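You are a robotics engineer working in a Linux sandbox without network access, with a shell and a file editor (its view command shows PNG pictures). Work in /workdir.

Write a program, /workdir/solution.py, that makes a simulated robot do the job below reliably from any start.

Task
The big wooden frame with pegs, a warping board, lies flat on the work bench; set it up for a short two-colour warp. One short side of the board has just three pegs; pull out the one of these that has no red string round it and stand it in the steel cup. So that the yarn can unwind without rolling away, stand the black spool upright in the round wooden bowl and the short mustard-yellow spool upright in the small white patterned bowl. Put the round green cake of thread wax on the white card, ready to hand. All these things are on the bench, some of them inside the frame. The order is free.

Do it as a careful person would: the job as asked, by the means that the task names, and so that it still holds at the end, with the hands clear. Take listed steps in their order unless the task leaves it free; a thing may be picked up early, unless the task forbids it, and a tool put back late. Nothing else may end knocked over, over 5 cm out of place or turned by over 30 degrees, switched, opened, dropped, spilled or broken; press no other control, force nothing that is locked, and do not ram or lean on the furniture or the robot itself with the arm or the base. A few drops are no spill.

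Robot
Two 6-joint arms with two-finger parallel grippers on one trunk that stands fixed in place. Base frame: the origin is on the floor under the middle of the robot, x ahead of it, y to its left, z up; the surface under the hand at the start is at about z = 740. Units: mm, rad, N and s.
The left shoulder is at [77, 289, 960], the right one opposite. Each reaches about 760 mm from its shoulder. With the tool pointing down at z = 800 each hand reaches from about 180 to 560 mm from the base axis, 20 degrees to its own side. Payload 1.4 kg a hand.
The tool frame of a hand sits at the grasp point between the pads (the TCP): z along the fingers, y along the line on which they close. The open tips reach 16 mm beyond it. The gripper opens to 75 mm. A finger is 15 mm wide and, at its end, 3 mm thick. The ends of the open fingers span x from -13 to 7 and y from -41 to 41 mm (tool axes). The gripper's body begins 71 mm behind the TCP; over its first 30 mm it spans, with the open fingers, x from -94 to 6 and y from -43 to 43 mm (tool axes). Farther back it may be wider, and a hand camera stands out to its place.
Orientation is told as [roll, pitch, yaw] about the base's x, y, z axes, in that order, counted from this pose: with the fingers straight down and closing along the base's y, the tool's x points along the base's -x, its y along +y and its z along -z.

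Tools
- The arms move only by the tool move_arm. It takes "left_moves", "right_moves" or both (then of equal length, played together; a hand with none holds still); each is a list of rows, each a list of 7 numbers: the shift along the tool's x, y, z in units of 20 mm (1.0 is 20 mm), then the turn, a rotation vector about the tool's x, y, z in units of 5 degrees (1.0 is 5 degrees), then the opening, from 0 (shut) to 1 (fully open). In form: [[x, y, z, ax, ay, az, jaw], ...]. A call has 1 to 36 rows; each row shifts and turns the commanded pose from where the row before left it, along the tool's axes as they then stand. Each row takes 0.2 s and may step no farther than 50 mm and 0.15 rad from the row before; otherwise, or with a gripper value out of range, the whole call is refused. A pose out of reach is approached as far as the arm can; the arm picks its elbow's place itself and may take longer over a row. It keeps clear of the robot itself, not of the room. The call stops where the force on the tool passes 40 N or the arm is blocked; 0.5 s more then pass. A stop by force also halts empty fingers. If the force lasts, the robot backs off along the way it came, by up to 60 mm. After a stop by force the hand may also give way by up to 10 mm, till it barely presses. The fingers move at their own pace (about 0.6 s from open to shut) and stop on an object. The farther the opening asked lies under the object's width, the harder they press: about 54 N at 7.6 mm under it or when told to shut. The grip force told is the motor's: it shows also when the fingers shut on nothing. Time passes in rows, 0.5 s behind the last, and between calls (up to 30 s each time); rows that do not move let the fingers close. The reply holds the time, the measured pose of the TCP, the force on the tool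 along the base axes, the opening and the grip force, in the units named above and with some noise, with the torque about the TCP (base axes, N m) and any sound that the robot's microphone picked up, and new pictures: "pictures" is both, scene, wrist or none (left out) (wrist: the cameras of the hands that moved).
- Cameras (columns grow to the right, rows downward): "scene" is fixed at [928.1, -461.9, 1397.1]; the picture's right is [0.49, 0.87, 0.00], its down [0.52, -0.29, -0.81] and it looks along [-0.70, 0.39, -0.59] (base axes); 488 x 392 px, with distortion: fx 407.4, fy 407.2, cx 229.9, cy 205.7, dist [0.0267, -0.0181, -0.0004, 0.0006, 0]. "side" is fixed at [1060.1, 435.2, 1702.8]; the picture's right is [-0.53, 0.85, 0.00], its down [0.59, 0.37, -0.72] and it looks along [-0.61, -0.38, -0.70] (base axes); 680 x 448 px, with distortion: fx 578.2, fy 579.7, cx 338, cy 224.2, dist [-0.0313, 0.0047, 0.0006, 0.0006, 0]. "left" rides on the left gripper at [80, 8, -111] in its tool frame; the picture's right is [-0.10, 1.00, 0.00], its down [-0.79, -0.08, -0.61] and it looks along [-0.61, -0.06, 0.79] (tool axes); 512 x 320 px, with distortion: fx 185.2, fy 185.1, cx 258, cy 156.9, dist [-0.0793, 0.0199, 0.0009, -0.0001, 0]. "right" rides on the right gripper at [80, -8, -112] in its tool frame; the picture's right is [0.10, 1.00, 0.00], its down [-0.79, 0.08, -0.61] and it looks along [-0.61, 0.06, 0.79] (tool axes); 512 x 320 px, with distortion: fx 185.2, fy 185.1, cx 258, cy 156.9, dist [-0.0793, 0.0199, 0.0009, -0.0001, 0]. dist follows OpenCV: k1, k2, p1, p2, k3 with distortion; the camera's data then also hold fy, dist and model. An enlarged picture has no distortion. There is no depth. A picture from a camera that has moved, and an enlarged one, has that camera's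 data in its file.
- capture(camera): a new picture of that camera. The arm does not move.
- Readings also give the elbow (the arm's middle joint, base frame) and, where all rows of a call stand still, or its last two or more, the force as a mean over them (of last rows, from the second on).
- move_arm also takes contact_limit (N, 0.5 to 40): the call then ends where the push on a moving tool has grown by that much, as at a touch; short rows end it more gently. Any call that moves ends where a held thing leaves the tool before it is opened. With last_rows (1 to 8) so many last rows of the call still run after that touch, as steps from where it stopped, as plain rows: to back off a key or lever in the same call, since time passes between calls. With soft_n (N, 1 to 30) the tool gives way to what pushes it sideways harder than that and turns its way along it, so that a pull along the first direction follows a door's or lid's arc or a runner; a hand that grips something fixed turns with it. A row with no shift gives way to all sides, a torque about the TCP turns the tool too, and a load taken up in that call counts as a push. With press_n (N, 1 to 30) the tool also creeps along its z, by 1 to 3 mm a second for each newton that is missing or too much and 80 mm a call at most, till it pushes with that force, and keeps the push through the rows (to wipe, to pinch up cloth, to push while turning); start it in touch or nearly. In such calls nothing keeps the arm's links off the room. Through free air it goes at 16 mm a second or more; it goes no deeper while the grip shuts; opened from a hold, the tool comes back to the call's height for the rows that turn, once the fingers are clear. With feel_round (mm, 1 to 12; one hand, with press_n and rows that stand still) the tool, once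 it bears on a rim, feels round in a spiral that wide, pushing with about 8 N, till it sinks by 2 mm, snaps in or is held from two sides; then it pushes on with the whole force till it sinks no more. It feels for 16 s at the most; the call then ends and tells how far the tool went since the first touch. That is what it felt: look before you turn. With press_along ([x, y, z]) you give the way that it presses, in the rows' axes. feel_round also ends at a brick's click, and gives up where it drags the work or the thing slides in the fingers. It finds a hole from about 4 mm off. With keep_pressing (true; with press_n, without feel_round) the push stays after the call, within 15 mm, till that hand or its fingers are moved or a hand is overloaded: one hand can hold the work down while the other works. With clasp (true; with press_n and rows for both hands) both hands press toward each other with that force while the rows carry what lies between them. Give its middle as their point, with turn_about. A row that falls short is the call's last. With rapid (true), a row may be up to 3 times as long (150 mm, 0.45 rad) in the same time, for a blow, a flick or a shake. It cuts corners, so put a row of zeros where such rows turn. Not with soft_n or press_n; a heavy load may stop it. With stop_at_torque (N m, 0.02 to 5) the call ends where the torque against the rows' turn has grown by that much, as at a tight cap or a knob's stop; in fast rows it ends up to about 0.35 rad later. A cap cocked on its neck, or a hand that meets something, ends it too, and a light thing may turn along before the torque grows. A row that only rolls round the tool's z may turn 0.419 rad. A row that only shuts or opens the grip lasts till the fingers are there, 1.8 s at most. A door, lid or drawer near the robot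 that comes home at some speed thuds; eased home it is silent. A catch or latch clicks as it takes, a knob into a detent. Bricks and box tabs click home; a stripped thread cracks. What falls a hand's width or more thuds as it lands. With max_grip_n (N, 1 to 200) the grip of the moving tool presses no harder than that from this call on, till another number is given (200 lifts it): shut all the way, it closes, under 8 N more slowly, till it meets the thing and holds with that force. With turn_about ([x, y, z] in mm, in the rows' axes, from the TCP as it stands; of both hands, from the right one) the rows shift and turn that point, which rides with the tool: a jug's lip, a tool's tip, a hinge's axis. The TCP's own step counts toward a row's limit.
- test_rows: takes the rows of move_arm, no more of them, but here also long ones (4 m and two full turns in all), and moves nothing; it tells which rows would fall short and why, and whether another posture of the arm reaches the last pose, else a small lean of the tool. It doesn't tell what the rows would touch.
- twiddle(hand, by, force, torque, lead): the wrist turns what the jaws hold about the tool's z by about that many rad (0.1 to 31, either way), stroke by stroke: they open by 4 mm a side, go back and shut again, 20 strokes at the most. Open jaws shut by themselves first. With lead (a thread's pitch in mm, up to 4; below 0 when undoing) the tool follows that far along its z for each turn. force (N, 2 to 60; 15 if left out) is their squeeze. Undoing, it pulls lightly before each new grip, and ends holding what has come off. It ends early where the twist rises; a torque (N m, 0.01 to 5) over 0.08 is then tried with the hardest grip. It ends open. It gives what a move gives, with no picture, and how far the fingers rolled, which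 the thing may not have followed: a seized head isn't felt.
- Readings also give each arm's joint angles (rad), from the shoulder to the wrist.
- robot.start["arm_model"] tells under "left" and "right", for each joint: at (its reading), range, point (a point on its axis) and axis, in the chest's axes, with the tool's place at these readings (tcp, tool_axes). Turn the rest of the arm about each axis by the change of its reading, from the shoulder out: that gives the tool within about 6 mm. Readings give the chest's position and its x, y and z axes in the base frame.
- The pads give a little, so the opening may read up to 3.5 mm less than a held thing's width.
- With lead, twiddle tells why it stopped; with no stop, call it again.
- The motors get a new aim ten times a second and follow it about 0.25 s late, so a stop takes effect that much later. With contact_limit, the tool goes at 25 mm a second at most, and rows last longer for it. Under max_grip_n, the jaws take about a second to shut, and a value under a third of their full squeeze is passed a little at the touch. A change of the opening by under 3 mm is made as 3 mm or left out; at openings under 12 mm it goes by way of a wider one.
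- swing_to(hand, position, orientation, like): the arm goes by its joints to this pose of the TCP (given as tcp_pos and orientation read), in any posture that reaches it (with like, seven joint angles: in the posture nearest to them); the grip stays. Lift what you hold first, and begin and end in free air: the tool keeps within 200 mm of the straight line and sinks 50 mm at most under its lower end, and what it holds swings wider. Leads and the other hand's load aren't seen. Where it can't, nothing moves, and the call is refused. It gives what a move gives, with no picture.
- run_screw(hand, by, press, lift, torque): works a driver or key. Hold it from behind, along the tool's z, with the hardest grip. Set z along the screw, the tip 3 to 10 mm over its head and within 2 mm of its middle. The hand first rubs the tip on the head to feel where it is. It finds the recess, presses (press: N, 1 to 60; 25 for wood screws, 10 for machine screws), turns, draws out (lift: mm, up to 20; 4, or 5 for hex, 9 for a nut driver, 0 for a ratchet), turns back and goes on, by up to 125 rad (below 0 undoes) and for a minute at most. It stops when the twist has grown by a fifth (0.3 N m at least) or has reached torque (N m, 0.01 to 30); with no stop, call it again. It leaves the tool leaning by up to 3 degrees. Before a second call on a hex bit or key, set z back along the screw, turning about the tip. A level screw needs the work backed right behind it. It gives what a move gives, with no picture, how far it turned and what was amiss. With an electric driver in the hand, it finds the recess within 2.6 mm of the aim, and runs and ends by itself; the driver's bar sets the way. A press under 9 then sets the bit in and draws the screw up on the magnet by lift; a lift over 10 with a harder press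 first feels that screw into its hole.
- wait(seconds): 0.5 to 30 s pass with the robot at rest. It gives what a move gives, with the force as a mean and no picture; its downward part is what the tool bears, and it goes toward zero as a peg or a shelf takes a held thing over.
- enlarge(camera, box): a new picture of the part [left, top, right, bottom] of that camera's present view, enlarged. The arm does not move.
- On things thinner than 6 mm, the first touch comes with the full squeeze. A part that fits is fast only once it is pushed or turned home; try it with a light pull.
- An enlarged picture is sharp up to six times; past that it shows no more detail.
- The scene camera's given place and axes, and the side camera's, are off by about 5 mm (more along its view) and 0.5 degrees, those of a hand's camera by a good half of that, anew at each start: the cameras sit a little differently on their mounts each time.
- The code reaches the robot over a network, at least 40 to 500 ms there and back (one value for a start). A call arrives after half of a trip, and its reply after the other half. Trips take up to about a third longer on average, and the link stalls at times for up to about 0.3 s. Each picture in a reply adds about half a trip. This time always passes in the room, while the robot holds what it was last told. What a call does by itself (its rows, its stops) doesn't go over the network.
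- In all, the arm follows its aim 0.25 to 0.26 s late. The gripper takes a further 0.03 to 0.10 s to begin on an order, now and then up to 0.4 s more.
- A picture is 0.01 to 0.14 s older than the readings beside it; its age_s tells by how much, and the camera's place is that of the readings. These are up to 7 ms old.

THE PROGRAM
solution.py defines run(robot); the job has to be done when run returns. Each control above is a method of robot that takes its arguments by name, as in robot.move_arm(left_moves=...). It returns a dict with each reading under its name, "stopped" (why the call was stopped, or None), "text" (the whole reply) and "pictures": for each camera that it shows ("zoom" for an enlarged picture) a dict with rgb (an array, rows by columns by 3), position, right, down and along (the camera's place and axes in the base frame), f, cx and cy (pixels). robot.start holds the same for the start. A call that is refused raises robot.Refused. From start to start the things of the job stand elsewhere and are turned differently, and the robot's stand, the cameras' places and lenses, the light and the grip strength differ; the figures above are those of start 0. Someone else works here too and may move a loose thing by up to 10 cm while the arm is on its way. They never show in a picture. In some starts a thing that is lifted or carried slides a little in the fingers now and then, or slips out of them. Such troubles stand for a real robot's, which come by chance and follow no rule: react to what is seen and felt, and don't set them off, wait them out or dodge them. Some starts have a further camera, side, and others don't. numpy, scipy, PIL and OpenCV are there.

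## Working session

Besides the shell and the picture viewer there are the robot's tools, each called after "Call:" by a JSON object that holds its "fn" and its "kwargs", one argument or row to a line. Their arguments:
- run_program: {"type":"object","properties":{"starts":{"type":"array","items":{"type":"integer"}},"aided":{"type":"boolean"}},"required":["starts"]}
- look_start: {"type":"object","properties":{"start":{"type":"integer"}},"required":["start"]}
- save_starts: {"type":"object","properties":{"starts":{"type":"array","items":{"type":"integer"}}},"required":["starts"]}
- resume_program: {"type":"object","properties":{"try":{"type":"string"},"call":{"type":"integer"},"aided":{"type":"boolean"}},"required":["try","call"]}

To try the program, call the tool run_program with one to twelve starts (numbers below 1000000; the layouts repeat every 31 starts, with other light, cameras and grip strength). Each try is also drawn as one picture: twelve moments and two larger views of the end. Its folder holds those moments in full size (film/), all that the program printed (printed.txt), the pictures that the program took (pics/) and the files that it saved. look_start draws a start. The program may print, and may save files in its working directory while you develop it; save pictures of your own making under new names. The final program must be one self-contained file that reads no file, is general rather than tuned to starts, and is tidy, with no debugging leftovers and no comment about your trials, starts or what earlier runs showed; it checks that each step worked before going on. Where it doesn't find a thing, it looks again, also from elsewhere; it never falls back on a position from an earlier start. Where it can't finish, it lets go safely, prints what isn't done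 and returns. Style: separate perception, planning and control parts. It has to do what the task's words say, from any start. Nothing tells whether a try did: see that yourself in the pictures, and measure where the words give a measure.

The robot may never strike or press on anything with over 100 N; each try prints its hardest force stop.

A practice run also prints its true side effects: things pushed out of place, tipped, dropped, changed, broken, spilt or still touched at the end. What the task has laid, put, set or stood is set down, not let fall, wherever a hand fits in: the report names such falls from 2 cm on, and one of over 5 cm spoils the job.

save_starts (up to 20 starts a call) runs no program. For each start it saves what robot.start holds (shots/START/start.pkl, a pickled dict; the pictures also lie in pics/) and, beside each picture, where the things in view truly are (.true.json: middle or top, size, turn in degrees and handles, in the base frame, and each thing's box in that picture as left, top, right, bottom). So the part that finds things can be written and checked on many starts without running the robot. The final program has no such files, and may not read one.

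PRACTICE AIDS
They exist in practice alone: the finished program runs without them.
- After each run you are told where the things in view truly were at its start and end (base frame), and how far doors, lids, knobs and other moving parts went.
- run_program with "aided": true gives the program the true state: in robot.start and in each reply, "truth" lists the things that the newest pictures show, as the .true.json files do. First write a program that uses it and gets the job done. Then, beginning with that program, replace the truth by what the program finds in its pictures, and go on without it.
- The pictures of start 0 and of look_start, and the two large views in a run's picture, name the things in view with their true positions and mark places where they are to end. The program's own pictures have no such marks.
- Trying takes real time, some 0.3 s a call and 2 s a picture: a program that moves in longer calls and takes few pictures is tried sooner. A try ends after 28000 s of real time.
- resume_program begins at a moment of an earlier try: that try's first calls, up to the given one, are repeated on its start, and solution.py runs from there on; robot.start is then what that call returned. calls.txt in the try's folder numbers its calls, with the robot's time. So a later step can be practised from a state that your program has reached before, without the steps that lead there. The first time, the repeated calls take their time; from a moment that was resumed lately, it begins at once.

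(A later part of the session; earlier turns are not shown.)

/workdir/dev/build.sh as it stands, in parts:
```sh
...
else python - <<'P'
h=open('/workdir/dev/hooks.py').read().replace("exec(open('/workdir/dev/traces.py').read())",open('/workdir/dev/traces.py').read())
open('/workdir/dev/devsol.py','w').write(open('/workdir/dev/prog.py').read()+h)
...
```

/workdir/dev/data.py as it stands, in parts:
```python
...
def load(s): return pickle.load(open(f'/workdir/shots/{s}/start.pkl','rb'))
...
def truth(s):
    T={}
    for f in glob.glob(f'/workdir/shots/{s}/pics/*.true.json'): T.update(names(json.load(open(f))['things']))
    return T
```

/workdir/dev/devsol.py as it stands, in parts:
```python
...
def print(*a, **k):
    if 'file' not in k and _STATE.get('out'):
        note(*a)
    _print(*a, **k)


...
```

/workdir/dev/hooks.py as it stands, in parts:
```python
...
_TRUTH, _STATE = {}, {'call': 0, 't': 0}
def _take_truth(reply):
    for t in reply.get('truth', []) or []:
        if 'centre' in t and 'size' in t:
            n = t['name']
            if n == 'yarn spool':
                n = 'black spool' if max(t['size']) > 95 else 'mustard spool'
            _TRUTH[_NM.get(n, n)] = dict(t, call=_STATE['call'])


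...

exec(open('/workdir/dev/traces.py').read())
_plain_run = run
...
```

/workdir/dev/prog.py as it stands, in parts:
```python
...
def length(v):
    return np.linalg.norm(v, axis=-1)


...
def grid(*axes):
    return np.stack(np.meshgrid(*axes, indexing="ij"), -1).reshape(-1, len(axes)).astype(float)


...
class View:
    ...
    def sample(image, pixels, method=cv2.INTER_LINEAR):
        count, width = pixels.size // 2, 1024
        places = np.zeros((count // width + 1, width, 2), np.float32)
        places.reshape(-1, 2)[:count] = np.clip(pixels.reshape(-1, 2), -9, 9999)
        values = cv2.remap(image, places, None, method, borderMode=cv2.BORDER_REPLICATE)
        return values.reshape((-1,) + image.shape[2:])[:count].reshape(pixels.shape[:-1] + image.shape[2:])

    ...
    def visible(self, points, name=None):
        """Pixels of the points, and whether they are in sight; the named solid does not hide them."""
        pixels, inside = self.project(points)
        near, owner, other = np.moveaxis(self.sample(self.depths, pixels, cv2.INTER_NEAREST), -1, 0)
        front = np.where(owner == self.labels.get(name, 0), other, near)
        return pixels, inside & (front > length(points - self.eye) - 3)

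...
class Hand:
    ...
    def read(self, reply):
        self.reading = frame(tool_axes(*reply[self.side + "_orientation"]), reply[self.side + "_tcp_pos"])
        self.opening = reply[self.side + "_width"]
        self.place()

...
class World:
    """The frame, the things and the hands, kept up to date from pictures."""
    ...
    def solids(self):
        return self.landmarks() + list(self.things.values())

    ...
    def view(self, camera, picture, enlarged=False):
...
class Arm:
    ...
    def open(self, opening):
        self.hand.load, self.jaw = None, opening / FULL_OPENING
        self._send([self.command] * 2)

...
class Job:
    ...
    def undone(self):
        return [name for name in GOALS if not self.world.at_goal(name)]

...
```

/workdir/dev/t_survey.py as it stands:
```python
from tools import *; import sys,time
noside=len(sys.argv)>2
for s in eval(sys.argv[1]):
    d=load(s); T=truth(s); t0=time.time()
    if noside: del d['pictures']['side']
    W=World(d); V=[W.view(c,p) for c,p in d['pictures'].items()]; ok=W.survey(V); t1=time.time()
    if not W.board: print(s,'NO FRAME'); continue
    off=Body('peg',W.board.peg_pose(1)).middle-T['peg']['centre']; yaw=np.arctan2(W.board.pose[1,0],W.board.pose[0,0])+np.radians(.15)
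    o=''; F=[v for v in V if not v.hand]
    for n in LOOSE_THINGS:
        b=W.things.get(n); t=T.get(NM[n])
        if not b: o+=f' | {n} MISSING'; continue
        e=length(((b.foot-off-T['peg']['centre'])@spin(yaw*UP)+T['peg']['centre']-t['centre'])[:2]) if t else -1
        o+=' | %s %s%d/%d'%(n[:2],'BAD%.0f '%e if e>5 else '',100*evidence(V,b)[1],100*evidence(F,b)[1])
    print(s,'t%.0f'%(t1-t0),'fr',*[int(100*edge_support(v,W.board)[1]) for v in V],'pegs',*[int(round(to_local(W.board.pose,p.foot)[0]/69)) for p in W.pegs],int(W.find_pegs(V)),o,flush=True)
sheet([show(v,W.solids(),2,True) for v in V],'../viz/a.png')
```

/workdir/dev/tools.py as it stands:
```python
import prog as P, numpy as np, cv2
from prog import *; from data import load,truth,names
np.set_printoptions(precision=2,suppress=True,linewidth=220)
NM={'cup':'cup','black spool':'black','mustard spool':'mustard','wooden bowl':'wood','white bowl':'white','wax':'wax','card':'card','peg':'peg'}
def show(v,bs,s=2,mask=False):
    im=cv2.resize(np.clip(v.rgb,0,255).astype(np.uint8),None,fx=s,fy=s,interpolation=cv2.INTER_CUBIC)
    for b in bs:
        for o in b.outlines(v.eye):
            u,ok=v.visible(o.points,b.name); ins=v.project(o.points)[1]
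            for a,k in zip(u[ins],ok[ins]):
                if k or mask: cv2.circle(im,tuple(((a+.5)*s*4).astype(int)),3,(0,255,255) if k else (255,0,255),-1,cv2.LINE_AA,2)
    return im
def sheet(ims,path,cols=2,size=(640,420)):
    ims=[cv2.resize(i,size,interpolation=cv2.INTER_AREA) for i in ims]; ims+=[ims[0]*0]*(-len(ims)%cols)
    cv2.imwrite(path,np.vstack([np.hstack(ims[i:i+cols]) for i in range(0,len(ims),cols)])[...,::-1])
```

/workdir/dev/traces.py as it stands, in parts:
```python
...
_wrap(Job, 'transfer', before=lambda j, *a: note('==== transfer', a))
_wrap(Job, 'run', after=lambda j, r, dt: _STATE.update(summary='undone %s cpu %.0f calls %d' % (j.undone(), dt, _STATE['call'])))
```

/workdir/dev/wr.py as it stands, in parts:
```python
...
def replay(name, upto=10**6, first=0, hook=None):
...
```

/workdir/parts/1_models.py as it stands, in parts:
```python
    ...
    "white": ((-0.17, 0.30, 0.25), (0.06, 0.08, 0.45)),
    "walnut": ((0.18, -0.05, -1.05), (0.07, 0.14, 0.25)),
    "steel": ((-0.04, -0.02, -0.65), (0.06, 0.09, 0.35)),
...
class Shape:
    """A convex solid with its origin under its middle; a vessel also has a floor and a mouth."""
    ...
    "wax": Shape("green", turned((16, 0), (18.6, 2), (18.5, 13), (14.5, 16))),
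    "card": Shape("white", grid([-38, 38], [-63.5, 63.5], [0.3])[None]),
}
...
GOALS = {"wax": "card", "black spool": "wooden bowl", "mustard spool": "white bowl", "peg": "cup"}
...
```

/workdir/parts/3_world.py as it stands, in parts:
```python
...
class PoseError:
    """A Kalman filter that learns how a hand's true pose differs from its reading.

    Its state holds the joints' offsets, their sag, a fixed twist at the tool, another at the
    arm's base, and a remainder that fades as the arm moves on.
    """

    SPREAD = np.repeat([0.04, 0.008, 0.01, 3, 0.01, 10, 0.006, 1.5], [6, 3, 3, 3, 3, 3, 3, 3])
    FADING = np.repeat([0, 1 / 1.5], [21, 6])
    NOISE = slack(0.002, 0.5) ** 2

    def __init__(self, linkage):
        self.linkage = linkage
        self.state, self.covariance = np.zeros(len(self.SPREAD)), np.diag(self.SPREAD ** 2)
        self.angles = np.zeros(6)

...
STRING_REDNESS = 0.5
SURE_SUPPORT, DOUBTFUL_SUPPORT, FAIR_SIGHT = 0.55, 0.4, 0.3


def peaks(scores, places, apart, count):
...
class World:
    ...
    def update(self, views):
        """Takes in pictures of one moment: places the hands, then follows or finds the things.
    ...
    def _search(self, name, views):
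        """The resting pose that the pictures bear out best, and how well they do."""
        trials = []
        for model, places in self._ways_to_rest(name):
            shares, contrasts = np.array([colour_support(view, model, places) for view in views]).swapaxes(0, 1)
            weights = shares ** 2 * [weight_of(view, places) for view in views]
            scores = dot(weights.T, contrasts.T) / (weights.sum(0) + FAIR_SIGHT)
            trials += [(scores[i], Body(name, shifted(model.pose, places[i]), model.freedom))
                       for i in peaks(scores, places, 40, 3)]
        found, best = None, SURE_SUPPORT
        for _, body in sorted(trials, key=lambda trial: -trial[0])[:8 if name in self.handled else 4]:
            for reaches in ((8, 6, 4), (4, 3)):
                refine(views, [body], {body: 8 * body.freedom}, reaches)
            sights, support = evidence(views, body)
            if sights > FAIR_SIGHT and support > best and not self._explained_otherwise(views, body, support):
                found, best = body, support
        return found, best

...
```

Call:
{"fn": "save_starts", "kwargs": {
  "starts": [220,221,222,223,224,225,226,227,228,229,230,231,232,233,234,235,236,237,238,239]
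}}

```text
shots/220: start.pkl, pics/000_scene.true.json, pics/000_right.true.json, pics/000_left.true.json, pics/000_side.true.json
shots/221: start.pkl, pics/000_scene.true.json, pics/000_right.true.json, pics/000_left.true.json, pics/000_side.true.json
shots/222: start.pkl, pics/000_scene.true.json, pics/000_right.true.json, pics/000_left.true.json, pics/000_side.true.json
shots/223: start.pkl, pics/000_scene.true.json, pics/000_right.true.json, pics/000_left.true.json, pics/000_side.true.json
shots/224: start.pkl, pics/000_scene.true.json, pics/000_right.true.json, pics/000_left.true.json, pics/000_side.true.json
shots/225: start.pkl, pics/000_scene.true.json, pics/000_right.true.json, pics/000_left.true.json, pics/000_side.true.json
shots/226: start.pkl, pics/000_scene.true.json, pics/000_right.true.json, pics/000_left.true.json, pics/000_side.true.json
shots/227: start.pkl, pics/000_scene.true.json, pics/000_right.true.json, pics/000_left.true.json, pics/000_side.true.json
shots/228: start.pkl, pics/000_scene.true.json, pics/000_right.true.json, pics/000_left.true.json, pics/000_side.true.json
shots/229: start.pkl, pics/000_scene.true.json, pics/000_right.true.json, pics/000_left.true.json, pics/000_side.true.json
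shots/230: start.pkl, pics/000_scene.true.json, pics/000_right.true.json, pics/000_left.true.json, pics/000_side.true.json
shots/231: start.pkl, pics/000_scene.true.json, pics/000_right.true.json, pics/000_left.true.json, pics/000_side.true.json
shots/232: start.pkl, pics/000_scene.true.json, pics/000_right.true.json, pics/000_left.true.json, pics/000_side.true.json
shots/233: start.pkl, pics/000_scene.true.json, pics/000_right.true.json, pics/000_left.true.json, pics/000_side.true.json
shots/234: start.pkl, pics/000_scene.true.json, pics/000_right.true.json, pics/000_left.true.json, pics/000_side.true.json
shots/235: start.pkl, pics/000_scene.true.json, pics/000_right.true.json, pics/000_left.true.json, pics/000_side.true.json
shots/236: start.pkl, pics/000_scene.true.json, pics/000_right.true.json, pics/000_left.true.json, pics/000_side.true.json
shots/237: start.pkl, pics/000_scene.true.json, pics/000_right.true.json, pics/000_left.true.json, pics/000_side.true.json
shots/238: start.pkl, pics/000_scene.true.json, pics/000_right.true.json, pics/000_left.true.json, pics/000_side.true.json
shots/239: start.pkl, pics/000_scene.true.json, pics/000_right.true.json, pics/000_left.true.json, pics/000_side.true.json
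```

```bash
cd /workdir/dev; export OMP_NUM_THREADS=1; python - <<'EOF'
s=open('t_survey.py').read()
s=s.replace("'pegs',","'off',off.round(0),'pegs',")
open('t_survey.py','w').write(s)
EOF
python t_survey.py "[28,15,12]+list(range(200,219))" n > /tmp/a.txt & python t_survey.py "range(219,240)" n > /tmp/b.txt; wait; cat /tmp/a.txt /tmp/b.txt | sed 's/ | \(wh\|bl\|mu\|wa\|ca\) \([89][0-9]\|100\)\/[0-9]*//g'
```

```text
28 t8 fr 62 72 91 off [ 3. -1. -0.] pegs 1 4 5 1  | cu 83/87 | wo 73/72
15 t8 fr 74 80 87 off [-14.   3.  -0.] pegs 1 5 6 0  | cu 86/87 | wo 79/83
12 t8 fr 76 68 84 off [-0.  5. -0.] pegs 1 4 5 1  | cu 66/52 | wo 79/83
200 t8 fr 78 48 76 off [21. -9. -0.] pegs 1 4 5 1  | cu 78/84 | wo 69/66
201 t9 fr 72 68 76 off [ 6. -4. -0.] pegs 1 4 5 1  | cu 83/77 | wo 78/83
202 t8 fr 81 81 92 off [-6. -4. -0.] pegs 1 4 5 1  | cu 85/89 | wo 79/78
203 t8 fr 90 79 90 off [ 6. -3. -0.] pegs 1 4 5 1  | cu 81/82 | wo 82/79
204 t8 fr 87 77 91 off [-2. -1. -0.] pegs 1 4 5 1  | cu 81/85 | wo 76/74
205 t8 fr 80 73 81 off [-1. -2. -0.] pegs 1 4 5 1  | cu 82/87 | wo 78/76
206 t8 fr 90 73 86 off [-7.  1. -0.] pegs 1 4 5 0  | cu 82/79 | wo 84/87
207 t8 fr 71 79 88 off [  3. -10.  -0.] pegs 1 4 5 1  | cu 85/87 | wo 81/84
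208 t8 fr 87 82 86 off [-24.   9.  -0.] pegs 1 4 5 1  | cu 82/81 | wo 72/70
209 t8 fr 76 83 77 off [-3. -4. -0.] pegs 1 4 5 1  | cu 82/89 | wo 84/86
210 t8 fr 70 66 86 off [-14.   4.  -0.] pegs 1 4 5 1  | cu 79/90 | wo 81/84
211 t8 fr 89 73 83 off [-2. -2. -0.] pegs 1 2 4 0  | cu 81/87 | wo 81/82
212 t8 fr 67 77 90 off [ 31. -16.  -0.] pegs 1 4 5 1  | cu 81/81 | wo 84/86
213 t8 fr 84 79 88 off [ 15. -11.  -0.] pegs 1 4 5 1  | cu 78/80 | wo 81/77
214 t8 fr 84 82 91 off [-12.   6.  -0.] pegs 1 4 5 1  | cu 83/85 | wo 77/75
215 t9 fr 84 77 90 off [-1. -4. -0.] pegs 1 4 5 1  | cu 82/80 | wo 77/76
216 t8 fr 89 71 87 off [-1. 15. -0.] pegs 1 4 5 1  | cu 82/83 | wo 83/83
217 t8 fr 87 77 91 off [-5.  4. -0.] pegs 1 4 5 1  | cu 80/84 | wo 75/71
218 t8 fr 81 59 74 off [  6. -13.  -0.] pegs 1 4 5 1  | cu 81/78 | wo 74/76
219 t8 fr 76 67 90 off [ 4. -9. -0.] pegs 1 4 5 1  | cu 85/92 | wo 78/74
220 t8 fr 79 74 90 off [ 7. -1. -0.] pegs 1 4 5 0  | cu 85/89 | wo 86/88
221 t8 fr 64 84 93 off [-3.  6. -0.] pegs 1 4 5 1  | cu 85/87 | wo 85/86
222 t8 fr 86 72 82 off [-16.   6.  -0.] pegs 1 4 5 1  | cu 81/90 | wo 83/81
223 t8 fr 88 72 89 off [ 8. 10. -0.] pegs 1 4 5 1  | cu 81/84 | wo 72/70
224 t8 fr 68 68 83 off [ 8.  7. -0.] pegs 1 4 5 1  | cu 85/88 | wo 87/86
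225 t8 fr 80 74 87 off [ 7. -6. -0.] pegs 1 4 5 1  | cu 80/81 | wo 91/93
226 t8 fr 90 74 83 off [-6. -4. -0.] pegs 1 4 5 1  | cu 81/88 | wo 86/84
227 t9 fr 81 76 82 off [ 4. -2. -0.] pegs 1 4 5 1  | cu 79/78 | wo 77/82
228 t8 fr 72 78 93 off [-2. -4. -0.] pegs 1 5 6 0  | cu 82/81 | wo 86/87
229 t8 fr 73 66 83 off [-7.  1. -0.] pegs 1 4 5 1  | cu 83/85 | wo 78/76
230 t8 fr 84 75 90 off [-0. -6. -0.] pegs 1 4 5 1  | cu 83/84 | wo 81/81
231 t8 fr 70 69 84 off [-24.  -2.  -0.] pegs 1 4 5 1  | cu 85/91 | wo 87/88
232 t8 fr 84 88 87 off [-2. -0. -0.] pegs 1 4 5 0  | cu 83/82 | wo 76/75
233 t8 fr 81 81 88 off [-4. 16. -0.] pegs 1 4 5 1  | cu 83/81 | wo 75/72
234 t8 fr 85 74 82 off [-20.   5.  -0.] pegs 1 4 5 1  | cu 80/84 | wo 74/77
235 t8 fr 81 77 94 off [-26.  12.  -0.] pegs 1 4 5 1  | cu 83/86 | wo 77/76
236 t8 fr 74 57 82 off [ 8. -7. -0.] pegs 1 4 5 1  | cu 81/89 | wo 85/88
237 t8 fr 65 72 75 off [ 1. -5. -0.] pegs 1 4 5 1  | cu 79/82 | wo 81/85 | ca BAD296 78/75
238 t8 fr 68 75 87 off [-1.  1. -0.] pegs 1 4 5 1  | cu 85/93 | wo 81/83
239 t8 fr 71 74 88 off [  8. -15.  -0.] pegs 1 4 5 1  | cu 81/87 | wo 81/81
```

```bash
cd /workdir/dev; export OMP_NUM_THREADS=1; python t_survey.py "[237]" n; python t_survey.py "[237]" | cut -c1-150; python t_survey.py "[237]" n >/dev/null
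```

```text
237 t8 fr 65 72 75 off [ 1. -5. -0.] pegs 1 4 5 1  | wh 97/95 | cu 79/82 | bl 99/99 | mu 89/94 | wa 95/92 | wo 81/85 | ca BAD296 78/75
237 t13 fr 63 71 75 85 off [-3. -6. -0.] pegs 1 4 5 1  | wh 97/96 | cu 80/86 | bl 94/93 | mu 90/94 | wa 96/96 | wo 80/80 | ca 87/86
```

View /workdir/viz/a.png

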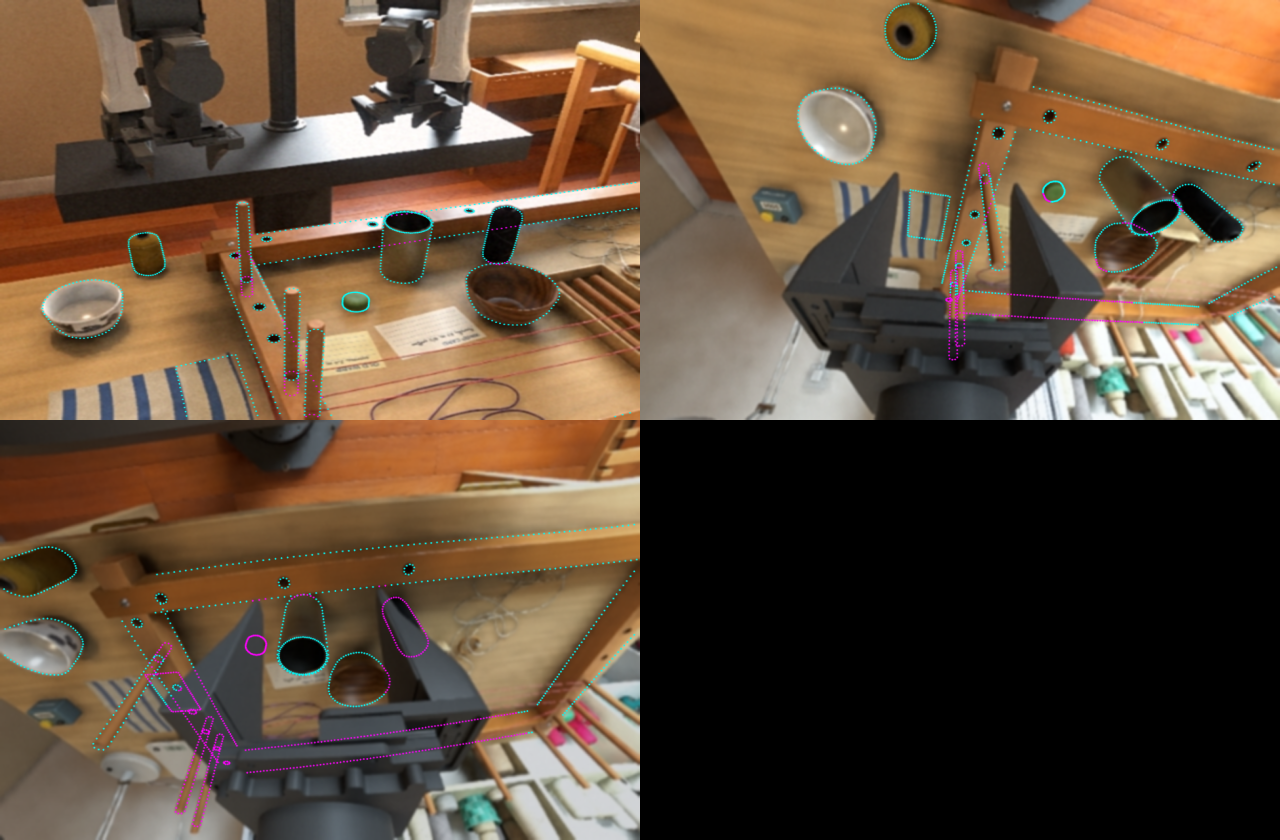

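```bash
cd /workdir/dev; export OMP_NUM_THREADS=1; cat > t_x.py <<'EOF'
from tools import *; import json,glob
print([t['name'] for t in json.load(open('/workdir/shots/237/pics/000_side.true.json'))['things']])
R={}
for s in list(range(31))+list(range(200,240)):
    d=load(s); T=truth(s); W=World(d); c=np.array(T['card']['centre'])
    for cam in ('scene','side'):
        v=W.view(cam,d['pictures'][cam])
        for n,off in (('card',[0,0,0]),('slip',[5,-145,0]),('cloth',[45,-330,0])):
            p=c+off+grid(np.arange(-22,23,2),np.arange(-40,41,2),[0]); u,ok=v.visible(p)
            if ok.mean()<.8: continue
            t=v.sample(v.tint,u[ok])-v.bench_tint
            if n=='cloth': t=t[t[:,2]>np.percentile(t[:,2],60)]
            R.setdefault((n,cam),[]).append(np.median(t,0))
for k,v in R.items():
    v=np.array(v); print(k,len(v),'mean',v.mean(0),'sd',v.std(0),'min',v.min(0),'max',v.max(0))
EOF
python t_x.py
```

```text
['idle peg', 'steel cup', 'yarn spool', 'wooden bowl', 'yarn spool', 'patterned bowl', 'wax cake', 'warp card', 'steel cup', 'patterned bowl', 'end peg', 'pencil', 'old warp slip', 'wooden bowl', 'tool drawer', 'woven sample']
('card', 'scene') 71 mean [-0.19  0.3   0.5 ] sd [0.01 0.02 0.06] min [-0.24  0.26  0.38] max [-0.16  0.38  0.68]
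('slip', 'scene') 71 mean [-0.08  0.03  0.32] sd [0.1  0.06 0.17] min [-0.2  -0.13 -0.16] max [0.17 0.2  0.55]
('cloth', 'scene') 52 mean [-0.14  0.21  0.26] sd [0.02 0.04 0.12] min [-0.24  0.14  0.12] max [-0.09  0.38  0.85]
('card', 'side') 71 mean [-0.18  0.3   0.49] sd [0.01 0.02 0.05] min [-0.25  0.25  0.37] max [-0.15  0.43  0.63]
('slip', 'side') 71 mean [-0.09  0.02  0.36] sd [0.1  0.06 0.15] min [-0.25 -0.13  0.02] max [0.17 0.16 0.53]
('cloth', 'side') 70 mean [-0.14  0.21  0.24] sd [0.01 0.02 0.05] min [-0.17  0.15  0.1 ] max [-0.08  0.27  0.4 ]
```

```bash
cd /workdir; python - <<'EOF'
p='/workdir/parts/3_world.py'; s=open(p).read()
s=s.replace('''        found, best = None, SURE_SUPPORT
        for _, body in sorted(trials, key=lambda trial: -trial[0])[:8 if name in self.handled else 4]:
            for reaches''','''        found, best, tried = None, CARD_SUPPORT if name == "card" else SURE_SUPPORT, np.zeros((0, 3))
        for _, body in sorted(trials, key=lambda trial: -trial[0]):
            if len(tried) == 12 or np.sum(length(tried - body.middle) < 40) >= 4:
                continue
            tried = np.vstack([tried, body.middle])
            for reaches''')
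s=s.replace("SURE_SUPPORT, DOUBTFUL_SUPPORT, FAIR_SIGHT = 0.55, 0.4, 0.3\n","SURE_SUPPORT, DOUBTFUL_SUPPORT, FAIR_SIGHT = 0.55, 0.4, 0.3\nCARD_SUPPORT = 0.82  # Many light patches look a little like a card.\n")
s=s.replace("[0.04, 0.008, 0.01, 3, 0.01, 10, 0.006, 1.5]","[0.04, 0.008, 0.01, 3, 0.01, 14, 0.006, 1.5]")
open(p,'w').write(s)
p='/workdir/parts/1_models.py'; s=open(p).read()
s=s.replace('''    "walnut": (''','''    "paper": ((-0.19, 0.30, 0.40), (0.05, 0.06, 0.35)),
    "walnut": (''').replace('"card": Shape("white"','"card": Shape("paper"')
open(p,'w').write(s)
p='/workdir/dev/traces.py'; s=open(p).read()
s=s.replace("_STATE.update(summary='undone %s cpu %.0f calls %d' % (j.undone(), dt, _STATE['call'])))","_STATE.update(summary='undone %s cpu %.0f calls %d ' % (j.undone(), dt, _STATE['call']) + ' '.join('%s %s t%s' % (n[:3], (np.array(_TRUTH[n]['centre']) - _TRUTH[g]['centre'])[:2], _TRUTH[n].get('tilt')) for n, g in GOALS.items() if n in _TRUTH and g in _TRUTH)))")
open(p,'w').write(s)
p='/workdir/dev/hooks.py'; s=open(p).read()
s=s.replace("""            n = t['name']
""","""            n = t['name']
            if n == 'idle peg' and t['centre'][1] > 600:
                continue
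""")
open(p,'w').write(s)
EOF
sh dev/build.sh dev; cd dev; export OMP_NUM_THREADS=1; (python t_survey.py "[237,12,7,26,200,218,236]" n | cut -c1-150) & python wr.py 010_start2 150 330 | grep -v "| $" | cut -c1-180 | head -40; wait
```

```text
237 t8 fr 66 72 74 off [ 1. -5. -0.] pegs 1 4 5 1  | wh 98/98 | cu 79/82 | bl 99/99 | mu 89/94 | wa 95/92 | wo 82/84 | ca 90/88
12 t8 fr 76 67 83 off [-0.  5. -0.] pegs 1 4 5 1  | wh 94/95 | cu 66/52 | bl 96/95 | mu 94/94 | wa 97/96 | wo 79/83 | ca 99/99
7 t9 fr 71 49 77 off [  2. -13.  -0.] pegs 1 4 5 1  | wh 92/91 | cu 80/81 | bl 97/100 | mu 93/93 | wa 99/99 | wo 84/83 | ca 99/100
26 t8 fr 68 52 84 off [ 1.  7. -0.] pegs 1 4 5 1  | wh 90/94 | cu 86/92 | bl 91/97 | mu 92/91 | wa 97/95 | wo 75/75 | ca 97/96
200 t8 fr 78 48 76 off [21. -9. -0.] pegs 1 4 5 1  | wh 85/94 | cu 78/84 | bl 90/88 | mu 96/97 | wa 99/100 | wo 70/67 | ca 99/100
218 t8 fr 80 60 73 off [  6. -13.  -0.] pegs 1 4 5 1  | wh 92/93 | cu 81/78 | bl 86/90 | mu 89/84 | wa 97/94 | wo 74/76 | ca 100/100
236 t8 fr 74 58 81 off [ 8. -7. -0.] pegs 1 4 5 1  | wh 88/92 | cu 81/89 | bl 97/94 | mu 94/91 | wa 97/96 | wo 85/88 | ca 99/100
[168 0s] load support 0.88 hold [29.3  -0.06 68.18] tilt 0.6 open 46.5 black [ 1.95 -0.19  0.81] tilt 0/1
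[172 0s] load support 0.84 hold [27.37 -0.7  69.85] tilt 0.6 open 46.5 black [ 4.38 -1.96  1.86] tilt 0/1
[175 0s] look left  cpu 0.2  sight car,wax,woo | black [ 3.93 -2.48  2.52] tilt 0/1
[177 0s] load support 0.83 hold [27.97 -0.64 70.1 ] tilt 0.5 open 46.5 black [ 3.8  -2.35  2.03] tilt 0/1
[182 0s] load support 0.80 hold [29.41  0.22 67.39] tilt 0.4 open 46.5 black [-0.07  0.24  4.16] tilt 0/2
[203 0s] look right  cpu 0.3  sight mus,whi | white [ 90.81 -41.76   0.49] tilt 0/0
[206 0s] look right  cpu 0.6  sight mus,whi | white [ 53.78 -68.5    0.49] tilt 0/0
[214 0s] load support 0.37 hold [18.42 -3.45 44.03] tilt 1.1 open 49.0 musta [ 2.45 -0.6   2.17] tilt 1/1
[216 0s] look right  cpu 0.2  sight  | musta [-2.74 -2.52  5.55] tilt 10/8
[218 0s] load support 0.75 hold [19.52  0.24 50.56] tilt 10.6 open 49.0 musta [-1.52  0.77 -1.08] tilt 10/8
[223 0s] load support 0.84 hold [18.87  1.15 49.56] tilt 4.7 open 49.0 musta [-0.7   1.84 -0.21] tilt 4/1
[230 0s] load support 0.50 hold [24.16  0.93 60.5 ] tilt 4.2 open 49.0 musta [ -1.25   0.98 -13.3 ] tilt 4/1
[238 0s] look right,scene,side  cpu 0.5  sight bla,car,cup,mus,wax,whi,woo | black [ 2.71 -0.94  0.88] tilt 4/0
[275 0s] load support 0.58 hold [ 74.14   2.61 113.85] tilt 1.3 open 14.0 peg [-0.6  -0.24  0.87] tilt 1/2
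[279 0s] load support 0.48 hold [ 73.75   3.1  114.54] tilt 0.7 open 14.0 peg [ 1.9  -0.66  0.77] tilt 0/1
[288 0s] load support 0.74 hold [ 73.85   3.72 113.57] tilt 1.3 open 14.0 peg [ 1.47 -0.44  1.89] tilt 1/1
[292 0s] load support 0.27 hold [ 73.85   3.72 113.57] tilt 0.1 open 14.0 peg [2.25 0.02 2.41] tilt 0/0
```

```bash
cd /workdir/dev; export OMP_NUM_THREADS=1; grep -A32 "transfer ('mustard" ../runs/010_start2/trace.txt | head -42 | sed 's/sight.*| //' | cut -c1-130; cat > t_x.py <<'EOF'
from wr import *
ims=[]
def hook(W,i,V,Z):
    if i in eval(sys.argv[2]): ims.extend(show(v,W.solids(),2,True) for v in (V or [])+Z)
replay(sys.argv[1],max(eval(sys.argv[2])),9999,hook)
sheet(ims,'../viz/a.png',3,(600,390))
EOF
python t_x.py 010_start2 "[203,206,214,218,230]"
```

```text
[188 215s] ==== transfer ('mustard spool',)
[190 221s] travel left [250. 400. 985.] h0 t0 off [ 2.2 -0.1 -2.8]
[191 223s] travel right [ 269.2 -318.1  885. ] h-7 t4 off [1.7 2.  4.4]
[192 223s] look right  cpu 0.3 MISSING ['wax'] white [-1.6  4.1  0. ] cup [-1.5  1.6 -0.5] black [-2.9  2.2  3.5] musta [-2.4  4.1
[193 226s] settle [ 273.8 -318.   834.6] h-7 t4 off [ 0.6 -0.2 -1.4] [ 0.2  0.  -0.1] lag [2.3 1.9 3. ]
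[194 226s] look right  cpu 0.6 MISSING ['wax'] white [-1.4  4.6  0. ] cup [-1.5  1.6 -0.5] black [-2.9  2.2  3.5] musta [-3.6  3.6
[194 226s] Setback in new: the mustard spool is not where it was.
[200 230s] look left,right,scene,side  cpu 1.0 MISSING ['wax'] white [-3.4  3.1  0. ] cup [-2.1  1.8 -0.5] black [-1.7  1.7  2.5] 
[200 230s] ==== transfer ('mustard spool',)
[202 238s] travel right [ 260.5 -423.1  885. ] h60 t25 off [-2.   0.7 -0.6]
[203 238s] look right  cpu 0.3 MISSING ['wax'] white [ 88.9 -38.2   0. ] cup [-2.2  1.8 -0.5] black [-1.4  1.5  2.5] musta [-3.5  
[205 242s] settle [ 269.7 -407.3  829.5] h59 t24 off [0.5 1.6 0.1] [0.2 0.1 0.2] lag [ 0.2 -1.8  3.2]
[206 242s] look right  cpu 0.5 MISSING ['wax'] white [ 89.  -38.1   0. ] cup [-2.6  2.  -0.5] black [-1.4  1.6  2.5] musta [-2.9  
[207 244s] settle [ 279.1 -390.8  791.5] h59 t24 off [ 0.9 -0.3 -0.1] [-0.1  0.1  0.2] lag [ 1.1 -2.1  3.1]
[208 244s] look right  cpu 0.5 MISSING ['wax'] white [ 88.9 -38.1   0. ] cup [-2.6  2.  -0.5] black [-1.4  1.6  2.5] musta [-2.9  
[210 244s] look right,scene,side  cpu 1.0 MISSING ['wax'] white [-3.8  2.9  0. ] cup [-2.9  1.8 -0.5] black [-1.9  1.7  1.2] tilt 
[211 249s] closed 49.3
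[213 252s] settle [ 278.6 -390.7  829.3] h60 t25 off [ 1.5 -0.6  1.3] [-0.4 -0.5 -0.2] lag [-2.   0.2 -2.5]
[214 252s] look right  cpu 0.5 MISSING ['wax'] white [-3.8  2.9  0. ] cup [-2.9  1.8 -0.5] black [-1.9  1.7  1.2] tilt 3/0 musta [
[214 252s] load support 0.45 hold [13.1  0.8 57.8] tilt 10.8 open 49.0  [-1.7  6.1 -8.8] tilt 10/1 ca
[215 257s] travel right [ 403.4 -309.   871.1] h0 t16 off [0.  1.6 4. ]
[216 257s] look right  cpu 0.2 MISSING ['wax'] white [-3.6  3.8  0. ] cup [-2.9  1.8 -0.5] black [-1.2  1.3  1.2] tilt 3/0 musta [
[218 257s] load support 0.80 hold [18.2  2.1 50.1] tilt 7.7 open 49.0  [-3.5  2.3 -0.8] tilt 7/8 car
[220 261s] settle [ 453.1 -309.1  865.1] h0 t24 off [-1.6 -0.4 -2.4] [-0.1  0.3 -0.5] lag [-5.7  1.1 -1.8]
[221 261s] look right  cpu 0.2 MISSING ['wax'] white [-3.3  3.9  0. ] cup [-2.9  1.8 -0.5] black [-1.2  1.3  1.2] tilt 3/0 musta [
[223 261s] load support 0.84 hold [18.1  2.4 49.8] tilt 0.8 open 49.0  [-3.1  2.9 -0.8] card [0.6 4.
[227 267s] settle [ 453.1 -309.3  810.8] h0 t25 off [ 0.4 -0.3 -0.3] [ 0.1 -0.  -0. ] lag [-7.6  1.4 -8.3]
[228 267s] look right  cpu 0.5 MISSING ['wax'] white [-3.3  3.9  0. ] black [-1.2  1.3  1.2] tilt 3/0 musta [-1.3  2.  -2.6] card 
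[230 267s] look right,scene,side  cpu 0.6 MISSING ['wax'] white [-3.6  3.4  0. ] black [-2.2  1.9  0.3] tilt 2/0 musta [-2.3  1.8 
[230 267s] load support 0.48 hold [23.7  2.3 60.3] tilt 0.8 open 49.0  [ -3.    1.8 -14.5] card [-3.
[233 272s] touched [ 461.8 -308.1  750.5]
[236 276s] look right  cpu 0.3 MISSING ['wax'] white [-3.5  4.   0. ] black [-2.2  1.9  0.3] tilt 2/0 musta [-2.2  3.  -0.8] card 
[236 276s] ==== transfer ('peg',)
[238 276s] look scene,side  cpu 0.5 MISSING ['wax'] white [-3.2  3.5  0. ] black [-2.   2.   0.4] tilt 3/0 musta [-3.9  2.9 -0.9] 
[238 276s] pegs True [1.1 7.6 3.  0.6 8.6 8.5 0.6]
[244 276s] redness [[0.09, 0.04], [1.16, 1.21], [1.24, 0.04]]
[246 283s] travel right [ 376.5 -159.   987.6] h22 t35 off [-0.8 -0.1 -2.7]
[247 283s] look right  cpu 0.3 MISSING ['wax'] white [-3.7  3.7  0. ] cup [-0.7  3.8 -0.5] black [-0.8  1.5  0.6] tilt 3/0 musta [
[249 283s] look right,scene,side  cpu 0.6 MISSING ['wax'] white [-3.8  3.   0. ] cup [-2.2  2.3 -0.5] black [-1.1  1.7  1.2] tilt 
[251 288s] settle [ 400.8 -150.1  946.9] h22 t35 off [ 0.1 -0.1 -0.9] [-0.1 -0.1 -0.1] lag [0.1 1.2 4.9]
[252 288s] look right  cpu 0.3 MISSING ['wax'] white [-4.1  3.5  0. ] cup [-0.8  3.9 -0.5] black [-1.   1.5  1.2] tilt 3/0 musta [
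--
```

View /workdir/viz/a.png

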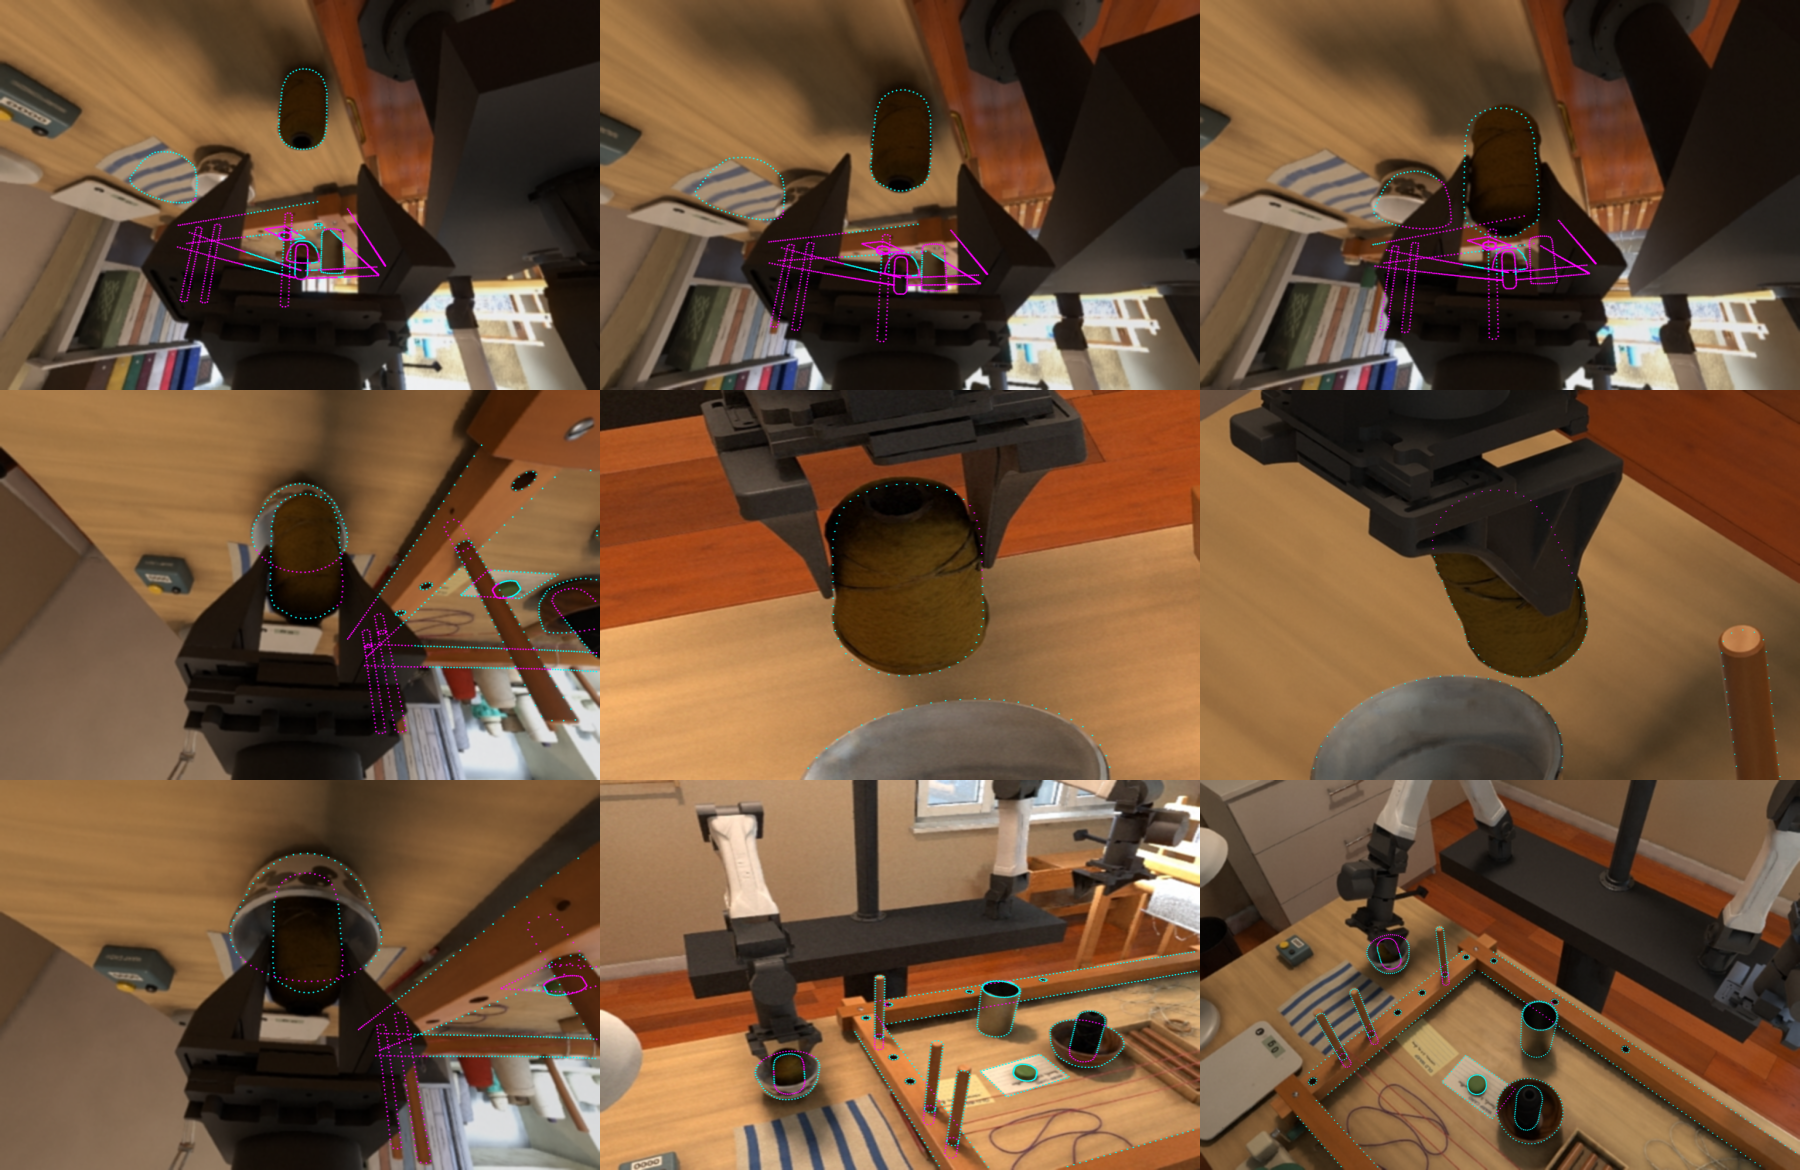

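```bash
cd /workdir/dev; export OMP_NUM_THREADS=1; python t_x.py 010_start2 "[279,288,292]"; grep -A40 "redness" ../runs/010_start2/trace.txt | head -32 | sed 's/sight.*| //' | cut -c1-130 | grep -v look
```

```text
[244 276s] redness [[0.09, 0.04], [1.16, 1.21], [1.24, 0.04]]
[246 283s] travel right [ 376.5 -159.   987.6] h22 t35 off [-0.8 -0.1 -2.7]
[251 288s] settle [ 400.8 -150.1  946.9] h22 t35 off [ 0.1 -0.1 -0.9] [-0.1 -0.1 -0.1] lag [0.1 1.2 4.9]
[255 292s] settle [ 423.5 -141.8  913.4] h22 t35 off [ 0.   0.1 -1.3] [0.1 0.2 0.2] lag [-2.   0.2 -0.5]
[259 296s] closed 14.0
[259 296s] pull
[270 321s] pulled
[272 321s] frame moved [ 0.   0.  -0.1 -1.2 -0.1 -0.6]
[275 321s] load support 0.64 hold [ 74.9   3.1 117.1] tilt 1.1 open 14.0  [-3.1  2.1 -1.8]
[276 326s] travel right [ 377.1   59.9 1010. ] h52 t33 off [-1.  -3.7  2.7]
[279 326s] load support 0.49 hold [ 74.3   3.1 116. ] tilt 0.6 open 14.0  [  16.3 -684.4  121.7]
[283 332s] settle [ 408.4  100.  1008.8] h52 t33 off [-0.3 -0.1 -3.4] [-0.4  0.3  0.1] lag [-1.   1.1 -5.8]
[288 332s] load support 0.77 hold [ 74.2   3.7 114.4] tilt 1.3 open 14.0  [  44.5 -639.2  116.4]
[291 339s] settle [407.   98.6 894.4] h52 t34 off [-0.8 -0.3  0.9] [0.  0.  0.1] lag [-4.4 -0.6  4. ]
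[292 339s] load support 0.23 hold [ 74.2   3.7 114.4] tilt 0.1 open 14.0  [-2.3  2.2  1.4]
[298 346s] touched [411.9 107.2 744.8]
[301 350s] Setback in new: the peg has not stayed at the cup.
[307 352s] ==== transfer ('peg',)
[308 359s] travel right [ 250. -410.  985.] h0 t0 off [-1.4  0.7  0.3]
[309 362s] travel left [331.2 124.2 903.1] h-28 t29 off [0.5 1.  1.8]
```

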